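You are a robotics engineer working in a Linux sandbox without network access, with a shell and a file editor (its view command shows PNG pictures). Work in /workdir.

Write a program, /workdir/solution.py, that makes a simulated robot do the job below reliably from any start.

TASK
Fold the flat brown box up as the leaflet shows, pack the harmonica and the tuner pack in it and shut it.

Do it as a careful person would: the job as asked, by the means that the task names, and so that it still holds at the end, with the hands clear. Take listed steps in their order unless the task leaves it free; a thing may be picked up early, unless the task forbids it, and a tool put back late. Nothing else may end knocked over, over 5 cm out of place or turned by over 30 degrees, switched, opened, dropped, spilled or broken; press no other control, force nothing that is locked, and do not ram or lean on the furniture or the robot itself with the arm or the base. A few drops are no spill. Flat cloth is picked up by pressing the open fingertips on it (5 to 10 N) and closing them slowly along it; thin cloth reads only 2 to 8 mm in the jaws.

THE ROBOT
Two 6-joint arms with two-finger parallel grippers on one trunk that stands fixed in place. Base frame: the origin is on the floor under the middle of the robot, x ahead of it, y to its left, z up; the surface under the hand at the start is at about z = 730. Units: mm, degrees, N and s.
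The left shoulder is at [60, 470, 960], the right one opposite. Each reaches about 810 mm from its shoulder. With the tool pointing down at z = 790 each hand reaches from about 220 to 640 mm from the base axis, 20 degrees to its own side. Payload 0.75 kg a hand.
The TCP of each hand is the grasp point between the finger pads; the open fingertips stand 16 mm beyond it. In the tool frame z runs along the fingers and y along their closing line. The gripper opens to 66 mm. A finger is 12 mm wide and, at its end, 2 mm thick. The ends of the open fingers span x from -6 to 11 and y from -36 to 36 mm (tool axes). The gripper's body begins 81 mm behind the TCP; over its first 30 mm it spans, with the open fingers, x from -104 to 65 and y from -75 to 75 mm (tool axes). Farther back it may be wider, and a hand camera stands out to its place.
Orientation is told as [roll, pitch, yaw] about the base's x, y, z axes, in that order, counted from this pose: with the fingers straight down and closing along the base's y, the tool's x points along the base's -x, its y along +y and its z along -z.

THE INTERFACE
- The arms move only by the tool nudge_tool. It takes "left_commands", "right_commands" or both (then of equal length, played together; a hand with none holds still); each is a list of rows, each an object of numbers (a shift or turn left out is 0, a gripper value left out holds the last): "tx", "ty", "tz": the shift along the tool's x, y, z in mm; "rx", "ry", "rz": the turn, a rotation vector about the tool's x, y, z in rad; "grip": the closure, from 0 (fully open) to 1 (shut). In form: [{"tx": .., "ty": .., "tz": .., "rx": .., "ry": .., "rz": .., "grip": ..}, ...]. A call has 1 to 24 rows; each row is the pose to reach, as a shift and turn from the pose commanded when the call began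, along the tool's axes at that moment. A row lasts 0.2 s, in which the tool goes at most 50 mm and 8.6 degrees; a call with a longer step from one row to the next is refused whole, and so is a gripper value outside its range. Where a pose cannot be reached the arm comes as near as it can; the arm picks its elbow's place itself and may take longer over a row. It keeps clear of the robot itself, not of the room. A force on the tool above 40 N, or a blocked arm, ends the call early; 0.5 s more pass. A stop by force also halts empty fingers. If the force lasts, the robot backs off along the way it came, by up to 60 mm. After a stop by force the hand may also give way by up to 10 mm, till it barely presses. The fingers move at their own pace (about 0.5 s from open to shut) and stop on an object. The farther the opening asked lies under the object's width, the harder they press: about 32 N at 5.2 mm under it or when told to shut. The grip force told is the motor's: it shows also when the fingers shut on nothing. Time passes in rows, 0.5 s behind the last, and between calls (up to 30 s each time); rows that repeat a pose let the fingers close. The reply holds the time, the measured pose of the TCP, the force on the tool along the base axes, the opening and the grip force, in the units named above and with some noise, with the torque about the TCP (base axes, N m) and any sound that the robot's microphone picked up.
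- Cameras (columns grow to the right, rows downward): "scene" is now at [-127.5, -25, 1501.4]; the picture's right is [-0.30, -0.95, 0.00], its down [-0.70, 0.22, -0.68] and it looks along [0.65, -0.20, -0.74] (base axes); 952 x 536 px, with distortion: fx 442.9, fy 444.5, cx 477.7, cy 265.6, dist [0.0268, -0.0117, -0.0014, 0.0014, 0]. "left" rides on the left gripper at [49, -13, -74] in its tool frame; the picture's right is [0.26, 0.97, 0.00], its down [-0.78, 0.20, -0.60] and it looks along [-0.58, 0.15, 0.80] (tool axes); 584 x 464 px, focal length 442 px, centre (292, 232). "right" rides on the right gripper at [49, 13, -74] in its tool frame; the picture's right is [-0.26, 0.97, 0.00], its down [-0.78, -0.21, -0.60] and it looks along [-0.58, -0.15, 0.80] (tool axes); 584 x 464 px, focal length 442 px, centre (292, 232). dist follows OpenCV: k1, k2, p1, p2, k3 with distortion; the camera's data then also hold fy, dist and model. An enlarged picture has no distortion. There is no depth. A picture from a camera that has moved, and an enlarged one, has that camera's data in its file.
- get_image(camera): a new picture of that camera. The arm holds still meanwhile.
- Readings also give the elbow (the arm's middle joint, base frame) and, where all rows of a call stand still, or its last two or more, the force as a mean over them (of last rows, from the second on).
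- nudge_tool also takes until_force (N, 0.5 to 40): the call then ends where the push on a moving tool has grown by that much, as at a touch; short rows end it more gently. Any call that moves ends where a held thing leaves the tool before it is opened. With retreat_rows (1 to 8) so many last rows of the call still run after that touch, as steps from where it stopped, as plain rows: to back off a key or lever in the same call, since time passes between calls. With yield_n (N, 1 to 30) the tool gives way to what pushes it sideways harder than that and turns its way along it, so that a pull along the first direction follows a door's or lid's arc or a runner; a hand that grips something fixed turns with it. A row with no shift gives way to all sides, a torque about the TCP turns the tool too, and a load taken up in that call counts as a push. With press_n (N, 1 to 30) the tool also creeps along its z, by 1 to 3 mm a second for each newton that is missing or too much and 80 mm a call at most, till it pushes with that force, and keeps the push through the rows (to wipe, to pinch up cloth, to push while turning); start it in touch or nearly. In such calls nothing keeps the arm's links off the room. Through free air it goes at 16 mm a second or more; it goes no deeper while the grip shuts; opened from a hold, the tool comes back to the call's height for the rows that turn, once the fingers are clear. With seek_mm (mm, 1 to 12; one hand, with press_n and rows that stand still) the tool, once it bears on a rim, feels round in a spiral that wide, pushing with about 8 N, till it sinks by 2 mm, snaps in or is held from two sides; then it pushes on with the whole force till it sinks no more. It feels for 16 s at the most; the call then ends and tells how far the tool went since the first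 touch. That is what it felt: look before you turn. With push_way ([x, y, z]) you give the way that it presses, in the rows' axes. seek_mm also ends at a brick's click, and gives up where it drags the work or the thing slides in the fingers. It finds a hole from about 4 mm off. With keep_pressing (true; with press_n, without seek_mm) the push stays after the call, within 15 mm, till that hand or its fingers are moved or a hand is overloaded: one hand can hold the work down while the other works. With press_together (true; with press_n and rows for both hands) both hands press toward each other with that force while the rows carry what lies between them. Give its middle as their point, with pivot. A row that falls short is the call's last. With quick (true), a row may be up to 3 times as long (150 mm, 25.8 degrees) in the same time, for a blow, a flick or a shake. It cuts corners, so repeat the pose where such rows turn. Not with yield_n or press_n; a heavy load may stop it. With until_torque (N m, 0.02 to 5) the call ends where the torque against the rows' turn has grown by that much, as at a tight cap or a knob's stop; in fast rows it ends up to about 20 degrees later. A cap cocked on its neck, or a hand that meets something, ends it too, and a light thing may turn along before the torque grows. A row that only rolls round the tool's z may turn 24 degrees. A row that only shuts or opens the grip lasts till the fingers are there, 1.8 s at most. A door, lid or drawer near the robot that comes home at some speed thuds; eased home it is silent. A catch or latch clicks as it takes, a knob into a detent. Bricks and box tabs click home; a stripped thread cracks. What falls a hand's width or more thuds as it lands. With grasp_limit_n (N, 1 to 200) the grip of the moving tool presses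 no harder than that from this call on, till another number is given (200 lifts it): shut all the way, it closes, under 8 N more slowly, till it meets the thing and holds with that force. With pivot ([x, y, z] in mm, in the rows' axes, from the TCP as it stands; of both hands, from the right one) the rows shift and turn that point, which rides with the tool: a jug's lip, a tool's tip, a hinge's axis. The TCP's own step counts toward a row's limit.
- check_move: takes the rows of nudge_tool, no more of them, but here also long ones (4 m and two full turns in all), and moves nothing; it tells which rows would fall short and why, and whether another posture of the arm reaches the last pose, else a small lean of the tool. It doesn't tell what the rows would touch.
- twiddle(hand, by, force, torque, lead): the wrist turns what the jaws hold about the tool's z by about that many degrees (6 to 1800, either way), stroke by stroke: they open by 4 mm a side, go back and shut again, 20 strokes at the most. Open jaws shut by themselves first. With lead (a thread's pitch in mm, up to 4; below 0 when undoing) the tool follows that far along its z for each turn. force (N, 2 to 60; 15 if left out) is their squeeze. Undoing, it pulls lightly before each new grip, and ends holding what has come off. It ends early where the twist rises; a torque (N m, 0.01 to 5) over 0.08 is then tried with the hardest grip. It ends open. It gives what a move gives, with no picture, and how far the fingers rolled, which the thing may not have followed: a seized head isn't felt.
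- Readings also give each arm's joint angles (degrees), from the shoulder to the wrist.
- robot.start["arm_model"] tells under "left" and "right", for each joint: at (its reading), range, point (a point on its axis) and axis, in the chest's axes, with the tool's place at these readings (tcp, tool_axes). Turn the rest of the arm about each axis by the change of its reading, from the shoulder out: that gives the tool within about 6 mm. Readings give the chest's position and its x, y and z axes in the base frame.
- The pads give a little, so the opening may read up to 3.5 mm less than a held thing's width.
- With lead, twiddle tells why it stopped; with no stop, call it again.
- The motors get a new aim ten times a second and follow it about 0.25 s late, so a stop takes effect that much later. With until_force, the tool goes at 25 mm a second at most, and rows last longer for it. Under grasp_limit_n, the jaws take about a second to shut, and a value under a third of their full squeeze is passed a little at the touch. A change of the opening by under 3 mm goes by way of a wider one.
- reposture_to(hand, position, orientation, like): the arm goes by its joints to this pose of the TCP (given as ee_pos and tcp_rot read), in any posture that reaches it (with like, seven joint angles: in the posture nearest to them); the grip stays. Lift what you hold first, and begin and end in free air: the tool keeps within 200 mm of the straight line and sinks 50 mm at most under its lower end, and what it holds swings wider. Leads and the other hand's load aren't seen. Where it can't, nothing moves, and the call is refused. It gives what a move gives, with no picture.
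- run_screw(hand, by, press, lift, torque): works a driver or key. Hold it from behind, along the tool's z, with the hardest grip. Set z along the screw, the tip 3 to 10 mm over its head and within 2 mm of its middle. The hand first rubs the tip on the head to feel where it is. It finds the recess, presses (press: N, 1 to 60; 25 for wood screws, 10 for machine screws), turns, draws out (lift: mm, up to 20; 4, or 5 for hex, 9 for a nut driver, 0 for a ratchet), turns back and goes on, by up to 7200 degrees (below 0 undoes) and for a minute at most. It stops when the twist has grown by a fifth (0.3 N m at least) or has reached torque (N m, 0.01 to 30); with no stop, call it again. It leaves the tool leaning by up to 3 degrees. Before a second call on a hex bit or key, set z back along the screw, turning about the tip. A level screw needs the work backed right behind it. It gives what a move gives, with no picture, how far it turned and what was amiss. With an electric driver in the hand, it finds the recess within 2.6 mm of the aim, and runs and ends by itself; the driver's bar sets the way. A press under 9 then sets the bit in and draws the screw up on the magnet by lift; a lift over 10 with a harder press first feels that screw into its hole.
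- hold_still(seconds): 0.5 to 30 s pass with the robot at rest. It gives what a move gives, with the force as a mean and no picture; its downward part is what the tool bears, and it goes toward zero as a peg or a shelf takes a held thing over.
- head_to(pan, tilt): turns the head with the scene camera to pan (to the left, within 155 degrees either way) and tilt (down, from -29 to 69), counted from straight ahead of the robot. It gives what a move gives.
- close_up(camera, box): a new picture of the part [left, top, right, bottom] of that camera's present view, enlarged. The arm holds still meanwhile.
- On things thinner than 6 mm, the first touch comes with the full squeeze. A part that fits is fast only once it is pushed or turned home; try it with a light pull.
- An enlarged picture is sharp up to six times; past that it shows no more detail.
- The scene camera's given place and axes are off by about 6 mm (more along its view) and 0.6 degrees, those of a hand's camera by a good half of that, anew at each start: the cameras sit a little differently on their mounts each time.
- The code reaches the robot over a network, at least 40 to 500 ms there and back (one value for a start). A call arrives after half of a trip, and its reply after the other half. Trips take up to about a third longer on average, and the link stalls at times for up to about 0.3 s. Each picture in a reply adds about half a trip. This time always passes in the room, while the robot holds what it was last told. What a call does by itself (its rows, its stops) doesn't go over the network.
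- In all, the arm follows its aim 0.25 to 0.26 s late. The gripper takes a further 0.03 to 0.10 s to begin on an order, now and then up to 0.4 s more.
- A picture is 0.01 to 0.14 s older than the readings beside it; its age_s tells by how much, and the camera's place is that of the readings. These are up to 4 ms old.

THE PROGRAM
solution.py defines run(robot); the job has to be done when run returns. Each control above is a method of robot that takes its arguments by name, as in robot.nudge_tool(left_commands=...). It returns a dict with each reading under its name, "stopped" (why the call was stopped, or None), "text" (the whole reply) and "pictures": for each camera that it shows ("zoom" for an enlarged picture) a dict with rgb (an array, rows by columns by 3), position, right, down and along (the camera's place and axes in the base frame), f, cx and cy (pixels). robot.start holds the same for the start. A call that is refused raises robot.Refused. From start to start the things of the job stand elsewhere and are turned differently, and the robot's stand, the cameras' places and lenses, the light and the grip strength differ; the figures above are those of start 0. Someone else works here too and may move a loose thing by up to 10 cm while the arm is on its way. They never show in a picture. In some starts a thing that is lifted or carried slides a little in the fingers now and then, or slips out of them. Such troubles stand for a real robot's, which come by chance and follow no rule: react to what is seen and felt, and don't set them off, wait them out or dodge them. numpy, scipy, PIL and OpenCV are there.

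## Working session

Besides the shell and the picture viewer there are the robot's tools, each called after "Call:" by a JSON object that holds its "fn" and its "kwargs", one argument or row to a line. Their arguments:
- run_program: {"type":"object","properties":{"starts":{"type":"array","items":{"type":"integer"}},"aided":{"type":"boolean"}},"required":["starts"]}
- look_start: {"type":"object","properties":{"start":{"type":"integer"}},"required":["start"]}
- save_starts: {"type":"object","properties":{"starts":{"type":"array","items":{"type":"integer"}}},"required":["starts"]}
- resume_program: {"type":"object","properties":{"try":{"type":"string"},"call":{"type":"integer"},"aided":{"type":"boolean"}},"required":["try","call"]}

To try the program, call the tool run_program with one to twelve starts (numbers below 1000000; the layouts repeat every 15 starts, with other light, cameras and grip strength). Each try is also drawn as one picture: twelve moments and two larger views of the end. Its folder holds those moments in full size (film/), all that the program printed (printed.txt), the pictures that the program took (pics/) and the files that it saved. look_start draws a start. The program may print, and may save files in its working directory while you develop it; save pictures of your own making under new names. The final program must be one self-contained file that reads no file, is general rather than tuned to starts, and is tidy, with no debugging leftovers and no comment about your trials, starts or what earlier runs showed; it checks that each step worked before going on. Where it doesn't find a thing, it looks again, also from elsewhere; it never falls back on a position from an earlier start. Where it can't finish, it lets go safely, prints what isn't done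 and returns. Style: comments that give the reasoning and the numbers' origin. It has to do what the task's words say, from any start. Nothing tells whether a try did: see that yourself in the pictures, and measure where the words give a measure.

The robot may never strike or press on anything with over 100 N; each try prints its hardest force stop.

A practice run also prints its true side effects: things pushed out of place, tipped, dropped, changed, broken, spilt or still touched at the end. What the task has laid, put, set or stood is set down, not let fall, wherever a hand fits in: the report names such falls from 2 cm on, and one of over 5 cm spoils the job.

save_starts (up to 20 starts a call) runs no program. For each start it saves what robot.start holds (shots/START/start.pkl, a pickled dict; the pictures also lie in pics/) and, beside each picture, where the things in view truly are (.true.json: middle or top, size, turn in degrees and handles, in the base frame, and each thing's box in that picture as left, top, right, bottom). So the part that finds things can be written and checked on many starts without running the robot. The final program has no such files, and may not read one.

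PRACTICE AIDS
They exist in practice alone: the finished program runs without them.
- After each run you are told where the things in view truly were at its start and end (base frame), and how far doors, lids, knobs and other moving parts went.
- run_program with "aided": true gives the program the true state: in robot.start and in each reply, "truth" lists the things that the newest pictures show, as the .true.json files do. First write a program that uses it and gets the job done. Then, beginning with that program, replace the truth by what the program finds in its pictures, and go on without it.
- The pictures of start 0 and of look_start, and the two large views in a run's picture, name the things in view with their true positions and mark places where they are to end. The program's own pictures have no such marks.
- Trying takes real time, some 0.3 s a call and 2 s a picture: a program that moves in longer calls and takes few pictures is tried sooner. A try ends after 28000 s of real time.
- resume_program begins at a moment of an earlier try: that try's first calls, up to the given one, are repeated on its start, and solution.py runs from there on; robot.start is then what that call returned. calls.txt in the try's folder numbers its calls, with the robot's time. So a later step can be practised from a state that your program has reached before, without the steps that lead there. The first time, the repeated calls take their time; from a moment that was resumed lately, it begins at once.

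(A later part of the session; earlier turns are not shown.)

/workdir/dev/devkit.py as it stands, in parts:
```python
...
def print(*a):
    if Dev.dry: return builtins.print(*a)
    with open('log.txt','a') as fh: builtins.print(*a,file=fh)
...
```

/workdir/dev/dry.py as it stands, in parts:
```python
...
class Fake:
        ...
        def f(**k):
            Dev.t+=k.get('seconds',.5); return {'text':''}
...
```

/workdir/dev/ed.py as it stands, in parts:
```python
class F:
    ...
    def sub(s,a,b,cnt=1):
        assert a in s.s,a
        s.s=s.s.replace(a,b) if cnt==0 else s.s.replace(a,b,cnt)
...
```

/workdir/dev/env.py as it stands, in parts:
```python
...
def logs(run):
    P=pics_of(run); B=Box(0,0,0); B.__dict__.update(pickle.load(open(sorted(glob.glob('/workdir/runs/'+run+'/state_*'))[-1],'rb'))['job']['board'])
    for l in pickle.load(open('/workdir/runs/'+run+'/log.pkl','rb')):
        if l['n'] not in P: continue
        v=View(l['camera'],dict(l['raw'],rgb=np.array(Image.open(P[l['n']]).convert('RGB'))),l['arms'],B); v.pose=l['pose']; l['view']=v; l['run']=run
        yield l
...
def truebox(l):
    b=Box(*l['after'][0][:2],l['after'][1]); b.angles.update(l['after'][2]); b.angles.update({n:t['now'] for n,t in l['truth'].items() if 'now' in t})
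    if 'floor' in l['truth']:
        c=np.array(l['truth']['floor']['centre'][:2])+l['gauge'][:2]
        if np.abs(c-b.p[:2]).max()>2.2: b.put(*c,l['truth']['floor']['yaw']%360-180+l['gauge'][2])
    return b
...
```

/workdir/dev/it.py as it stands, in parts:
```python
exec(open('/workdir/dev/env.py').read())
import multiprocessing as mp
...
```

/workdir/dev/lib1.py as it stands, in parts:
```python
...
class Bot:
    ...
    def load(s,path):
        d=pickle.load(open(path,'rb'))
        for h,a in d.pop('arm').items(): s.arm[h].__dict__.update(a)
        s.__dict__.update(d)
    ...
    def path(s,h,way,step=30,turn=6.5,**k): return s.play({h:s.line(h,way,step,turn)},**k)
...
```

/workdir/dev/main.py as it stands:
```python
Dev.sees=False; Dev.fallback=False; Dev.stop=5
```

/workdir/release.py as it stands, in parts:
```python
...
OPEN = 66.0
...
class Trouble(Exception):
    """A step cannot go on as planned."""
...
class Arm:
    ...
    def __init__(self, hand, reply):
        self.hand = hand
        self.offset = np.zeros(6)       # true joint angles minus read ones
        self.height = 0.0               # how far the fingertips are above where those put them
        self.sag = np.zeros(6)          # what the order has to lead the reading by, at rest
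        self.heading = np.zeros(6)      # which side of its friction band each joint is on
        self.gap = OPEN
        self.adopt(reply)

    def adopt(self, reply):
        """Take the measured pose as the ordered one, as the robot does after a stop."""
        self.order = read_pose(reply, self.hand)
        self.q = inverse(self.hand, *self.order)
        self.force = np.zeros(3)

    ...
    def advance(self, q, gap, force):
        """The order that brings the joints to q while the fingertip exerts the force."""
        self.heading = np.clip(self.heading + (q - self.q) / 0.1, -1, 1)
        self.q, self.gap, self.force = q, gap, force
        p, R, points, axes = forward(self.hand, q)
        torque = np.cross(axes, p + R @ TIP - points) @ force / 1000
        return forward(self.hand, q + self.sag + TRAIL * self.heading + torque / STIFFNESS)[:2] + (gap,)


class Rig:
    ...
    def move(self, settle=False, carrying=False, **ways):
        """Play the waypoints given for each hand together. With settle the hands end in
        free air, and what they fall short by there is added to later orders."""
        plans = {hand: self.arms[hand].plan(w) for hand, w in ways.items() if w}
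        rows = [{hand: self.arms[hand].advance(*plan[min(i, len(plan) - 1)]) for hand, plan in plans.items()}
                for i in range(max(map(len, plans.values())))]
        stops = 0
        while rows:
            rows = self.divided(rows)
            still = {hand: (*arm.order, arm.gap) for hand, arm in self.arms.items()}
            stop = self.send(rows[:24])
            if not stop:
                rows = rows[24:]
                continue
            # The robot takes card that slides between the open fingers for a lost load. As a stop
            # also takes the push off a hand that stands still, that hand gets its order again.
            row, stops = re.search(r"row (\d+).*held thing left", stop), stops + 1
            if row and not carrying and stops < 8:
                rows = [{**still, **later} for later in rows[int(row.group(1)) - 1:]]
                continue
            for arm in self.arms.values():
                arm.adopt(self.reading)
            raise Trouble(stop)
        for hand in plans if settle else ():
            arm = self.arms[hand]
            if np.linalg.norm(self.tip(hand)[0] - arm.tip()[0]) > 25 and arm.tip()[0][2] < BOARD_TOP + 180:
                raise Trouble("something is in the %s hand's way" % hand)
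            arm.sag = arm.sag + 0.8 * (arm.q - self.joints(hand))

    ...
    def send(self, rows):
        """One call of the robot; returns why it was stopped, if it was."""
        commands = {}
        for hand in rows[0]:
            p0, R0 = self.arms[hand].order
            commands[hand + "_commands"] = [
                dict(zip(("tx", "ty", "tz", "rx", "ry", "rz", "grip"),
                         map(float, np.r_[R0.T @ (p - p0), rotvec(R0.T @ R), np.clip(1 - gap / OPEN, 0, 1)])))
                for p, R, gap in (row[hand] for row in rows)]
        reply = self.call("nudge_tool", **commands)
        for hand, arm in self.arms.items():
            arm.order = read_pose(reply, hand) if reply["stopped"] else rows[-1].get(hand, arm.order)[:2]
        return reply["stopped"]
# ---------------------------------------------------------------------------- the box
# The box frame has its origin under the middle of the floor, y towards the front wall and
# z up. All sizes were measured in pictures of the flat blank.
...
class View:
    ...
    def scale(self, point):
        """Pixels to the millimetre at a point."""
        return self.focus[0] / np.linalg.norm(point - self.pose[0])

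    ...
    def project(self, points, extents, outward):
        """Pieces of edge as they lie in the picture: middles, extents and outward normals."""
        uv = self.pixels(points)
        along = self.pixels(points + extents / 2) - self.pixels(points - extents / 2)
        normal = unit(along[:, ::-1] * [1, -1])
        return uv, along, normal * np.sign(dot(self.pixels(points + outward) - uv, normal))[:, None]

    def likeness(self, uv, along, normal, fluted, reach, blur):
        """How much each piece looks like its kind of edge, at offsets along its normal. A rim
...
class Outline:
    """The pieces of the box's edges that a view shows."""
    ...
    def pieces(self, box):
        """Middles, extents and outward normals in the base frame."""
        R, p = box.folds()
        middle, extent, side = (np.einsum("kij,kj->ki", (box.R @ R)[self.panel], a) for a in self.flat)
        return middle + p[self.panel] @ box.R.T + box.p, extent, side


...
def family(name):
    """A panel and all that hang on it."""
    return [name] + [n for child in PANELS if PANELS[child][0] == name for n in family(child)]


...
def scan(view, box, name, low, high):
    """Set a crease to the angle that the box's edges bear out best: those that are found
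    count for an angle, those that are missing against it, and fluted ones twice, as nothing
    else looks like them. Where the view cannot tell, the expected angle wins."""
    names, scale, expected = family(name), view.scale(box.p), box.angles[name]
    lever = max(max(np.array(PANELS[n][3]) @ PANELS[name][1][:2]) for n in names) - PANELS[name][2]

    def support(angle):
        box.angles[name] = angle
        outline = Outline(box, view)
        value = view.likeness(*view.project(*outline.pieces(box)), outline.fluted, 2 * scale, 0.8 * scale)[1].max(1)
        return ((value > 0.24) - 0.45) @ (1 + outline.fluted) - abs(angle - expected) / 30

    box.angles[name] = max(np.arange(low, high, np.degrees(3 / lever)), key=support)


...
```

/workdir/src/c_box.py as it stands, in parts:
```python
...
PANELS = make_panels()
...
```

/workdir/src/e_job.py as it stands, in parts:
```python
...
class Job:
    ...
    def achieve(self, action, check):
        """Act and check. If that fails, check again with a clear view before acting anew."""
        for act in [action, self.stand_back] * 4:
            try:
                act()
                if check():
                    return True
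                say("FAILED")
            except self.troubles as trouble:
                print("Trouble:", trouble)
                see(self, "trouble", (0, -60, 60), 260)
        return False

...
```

```bash
cd /workdir && nproc; cat > /tmp/c.py <<'E'
exec(open('/workdir/dev/env.py').read())
part,n=int(sys.argv[1]),int(sys.argv[2]); out=[]
runs=[os.path.basename(os.path.dirname(f)) for f in sorted(glob.glob('runs/0[67]*/log.pkl')) if f[5:8] in('068','070','071','074','079')]
for run in runs[part::n]:
  for l in logs(run):
    if l['kind']!='look': continue
    v=l['view']
    for name,low,high in l['scans']:
        if name not in l['truth'] or 'now' not in l['truth'][name]: continue
        box=truebox(l); names=family(name); exp=l['before'][2][name]; scale=v.scale(box.p)
        later=[s[0] for s in l['scans']]; later=later[later.index(name):]
        for k in names: box.angles[k]=l['before'][2][k]
        lever=max(max(np.array(PANELS[k][3])@PANELS[name][1][:2]) for k in names)-PANELS[name][2]; rows=[]
        for a in np.arange(low,high,np.degrees(3/lever)):
            box.angles[name]=a; ol=Outline(box,v)
            rows.append((a,v.likeness(*v.project(*ol.pieces(box)),ol.fluted,2*scale,.8*scale)[1].max(1).astype('f4'),ol.fluted))
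        out.append(dict(run=run,n=l['n'],name=name,true=l['truth'][name]['now'],exp=exp,rows=rows,scale=scale))
pickle.dump(out,open('/tmp/sc%d.pkl'%part,'wb'))
E
time (for i in 0 1 2; do OMP_NUM_THREADS=1 OPENBLAS_NUM_THREADS=1 python3 /tmp/c.py $i 3 & done; wait)
cat > /tmp/e.py <<'E'
import pickle,glob,numpy as np
D=sum((pickle.load(open(f,'rb')) for f in glob.glob('/tmp/sc?.pkl')),[]); print(len(D))
def ev(tag,fn):
    bad=[];marg=[]
    for d in D:
        A=np.array([r[0] for r in d['rows']]); S=np.array([(fn(v,f)-.45)@(1+f) for a,v,f in d['rows']])-abs(A-d['exp'])/30
        tol=5 if d['name'] in('back','lid') else 9; near=abs(A-d['true'])<=tol
        if not near.any() or near.all(): continue
        far=abs(A-d['true'])>tol+4
        if not far.any(): continue
        m=S[near].max()-S[far].max(); marg.append(m)
        if m<1: bad.append('%s:%d %s %.0f/%.0f %.1f'%(d['run'][2:].replace('_start','s'),d['n'],d['name'] if isinstance(d['name'],str) else d['name'][0]+'+-'[d['name'][1]<0],A[far][S[far].argmax()],d['true'],m))
    print(tag,'wrong',(np.array(marg)<0).sum(),'<1',len(bad),'<3',(np.array(marg)<3).sum(),'; '.join(bad))
ev('now',lambda v,f:v>.24)
for lo,hi in((.04,.14),(.04,.2),(.06,.24),(.02,.16)):
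    ev((lo,hi),lambda v,f:np.where(f,np.clip((v-lo)/(hi-lo),0,1),v>.24))
E
python3 /tmp/e.py
```

```text
2
436
now wrong 4 <1 5 <3 5 1s57:59 side+ 39/90 0.6; 8s55:185 wing- 112/89 -7.6; 9s100:59 side+ 42/88 -3.2; 9s100:69 side+ 42/88 -3.1; 9s100:79 side+ 42/88 -0.7
(0.04, 0.14) wrong 0 <1 0 <3 9 
(0.04, 0.2) wrong 0 <1 0 <3 5 
(0.06, 0.24) wrong 0 <1 0 <3 3 
(0.02, 0.16) wrong 0 <1 0 <3 8 
real	1m51.088s
user	3m36.196s
sys	0m1.903s
```

```bash
cd /workdir && sed -i 's/if m<1: bad/if m<5: bad/; s/^ev(.now.*//; s/^for lo,hi in.*/for lo,hi in((.04,.18),(.05,.2),(.06,.24)):/' /tmp/e.py && python3 /tmp/e.py
```

```text
436
(0.04, 0.18) wrong 0 <1 22 <3 6 8s44:67 front ear- 106/90 5.0; 0s50:87 front ear- 103/88 2.4; 0s50:138 back ear- 106/91 5.0; 1s57:75 front ear- 103/88 2.4; 1s57:126 back ear- 106/90 4.5; 4s102:72 front ear+ 106/88 4.8; 4s102:80 front ear- 103/87 3.0; 4s102:131 back ear- 103/89 3.0; 8s51:68 front ear- 106/88 3.4; 0s45:68 front ear- 103/88 2.6; 0s45:129 back ear- 106/90 4.8; 0s53:75 front ear- 103/89 2.0; 0s53:126 back ear- 103/88 4.4; 0s53:210 flap 34/48 4.5; 1s56:74 front ear- 103/87 2.5; 1s56:126 back ear- 103/88 3.2; 1s56:209 flap 34/48 4.5; 8s49:67 front ear- 100/87 5.0; 8s49:126 back ear- 103/89 4.8; 0s47:75 front ear- 103/89 4.8; 0s47:126 back ear- 103/89 4.4; 1s58:72 front ear- 100/86 4.7
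(0.05, 0.2) wrong 0 <1 15 <3 5 0s50:87 front ear- 103/88 2.4; 1s57:75 front ear- 103/88 2.4; 1s57:126 back ear- 106/90 4.6; 4s102:80 front ear- 103/87 3.2; 4s102:131 back ear- 103/89 3.2; 8s51:68 front ear- 106/88 3.6; 0s45:68 front ear- 103/88 2.9; 0s53:75 front ear- 103/89 2.2; 0s53:126 back ear- 103/88 4.4; 0s53:210 flap 34/48 4.5; 1s56:74 front ear- 103/87 2.8; 1s56:126 back ear- 103/88 3.4; 1s56:209 flap 34/48 4.5; 0s47:126 back ear- 103/89 4.7; 1s58:72 front ear- 100/86 4.9
(0.06, 0.24) wrong 0 <1 13 <3 3 0s50:87 front ear- 103/88 2.6; 1s57:75 front ear- 103/88 2.7; 4s102:80 front ear- 103/87 3.5; 4s102:131 back ear- 103/89 3.7; 8s51:68 front ear- 106/88 3.9; 0s45:68 front ear- 103/88 3.6; 0s53:75 front ear- 103/89 2.8; 0s53:126 back ear- 103/88 4.5; 0s53:210 flap 34/48 4.5; 1s56:74 front ear- 103/87 3.5; 1s56:126 back ear- 103/88 3.7; 1s56:209 flap 34/48 4.5; 8s55:185 wing- 112/89 3.2
```

```bash
cd /workdir && python3 - <<'E'
exec(open('/workdir/dev/ed.py').read())
with F('src/d_eyes.py') as f:
    f.sub('''    else looks like them. Where the view cannot tell, the expected angle wins."""''','''    else looks like them, and in part where blur has faded them. Where the view cannot tell,
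    the expected angle wins."""''')
    f.sub('''        return ((value > 0.24) - 0.45) @ (1 + outline.fluted) - abs(angle - expected) / 30''','''        found = np.where(outline.fluted, np.interp(value, (0.05, 0.2), (0, 1)), value > 0.24)
        return (found - 0.45) @ (1 + outline.fluted) - abs(angle - expected) / 30''')
with F('src/b_motion.py') as f:
    f.sub('''        self.gap = OPEN
        self.adopt(reply)''','''        self.effort = 1.0               # the share of a waypoint's force that is exerted
        self.gap = OPEN
        self.adopt(reply)''')
    f.sub('''@ force / 1000''','''@ force * self.effort / 1000''')
    f.sub('''            for arm in self.arms.values():
                arm.adopt(self.reading)
            raise Trouble(stop)''','''            for hand, arm in self.arms.items():
                arm.adopt(self.reading)
                if hand + " hand" in stop and "force" in stop:      # the next try is to be gentler
                    arm.effort *= 0.75
            raise Trouble(stop)''')
with F('src/e_job.py') as f:
    f.sub('''        for act in [action, self.stand_back] * 4:''','''        for arm in self.rig.arms.values():
            arm.effort = 1.0
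        for act in [action, self.stand_back] * 4:''')
E
echo 'Dev.sees=False; Dev.fallback=False' > dev/main.py; python3 dev/dry.py 3 19; python3 dev/release.py && grep -nE "Dev\b|say\(|see\(|truth|checked_|open\(|pickle|builtins" solution.py
```

```text
The box is folded, packed and shut.
layout 3 time 414
   19: R/finger/lid -3, L/finger/lid -13
1768 lines; longest 120
```

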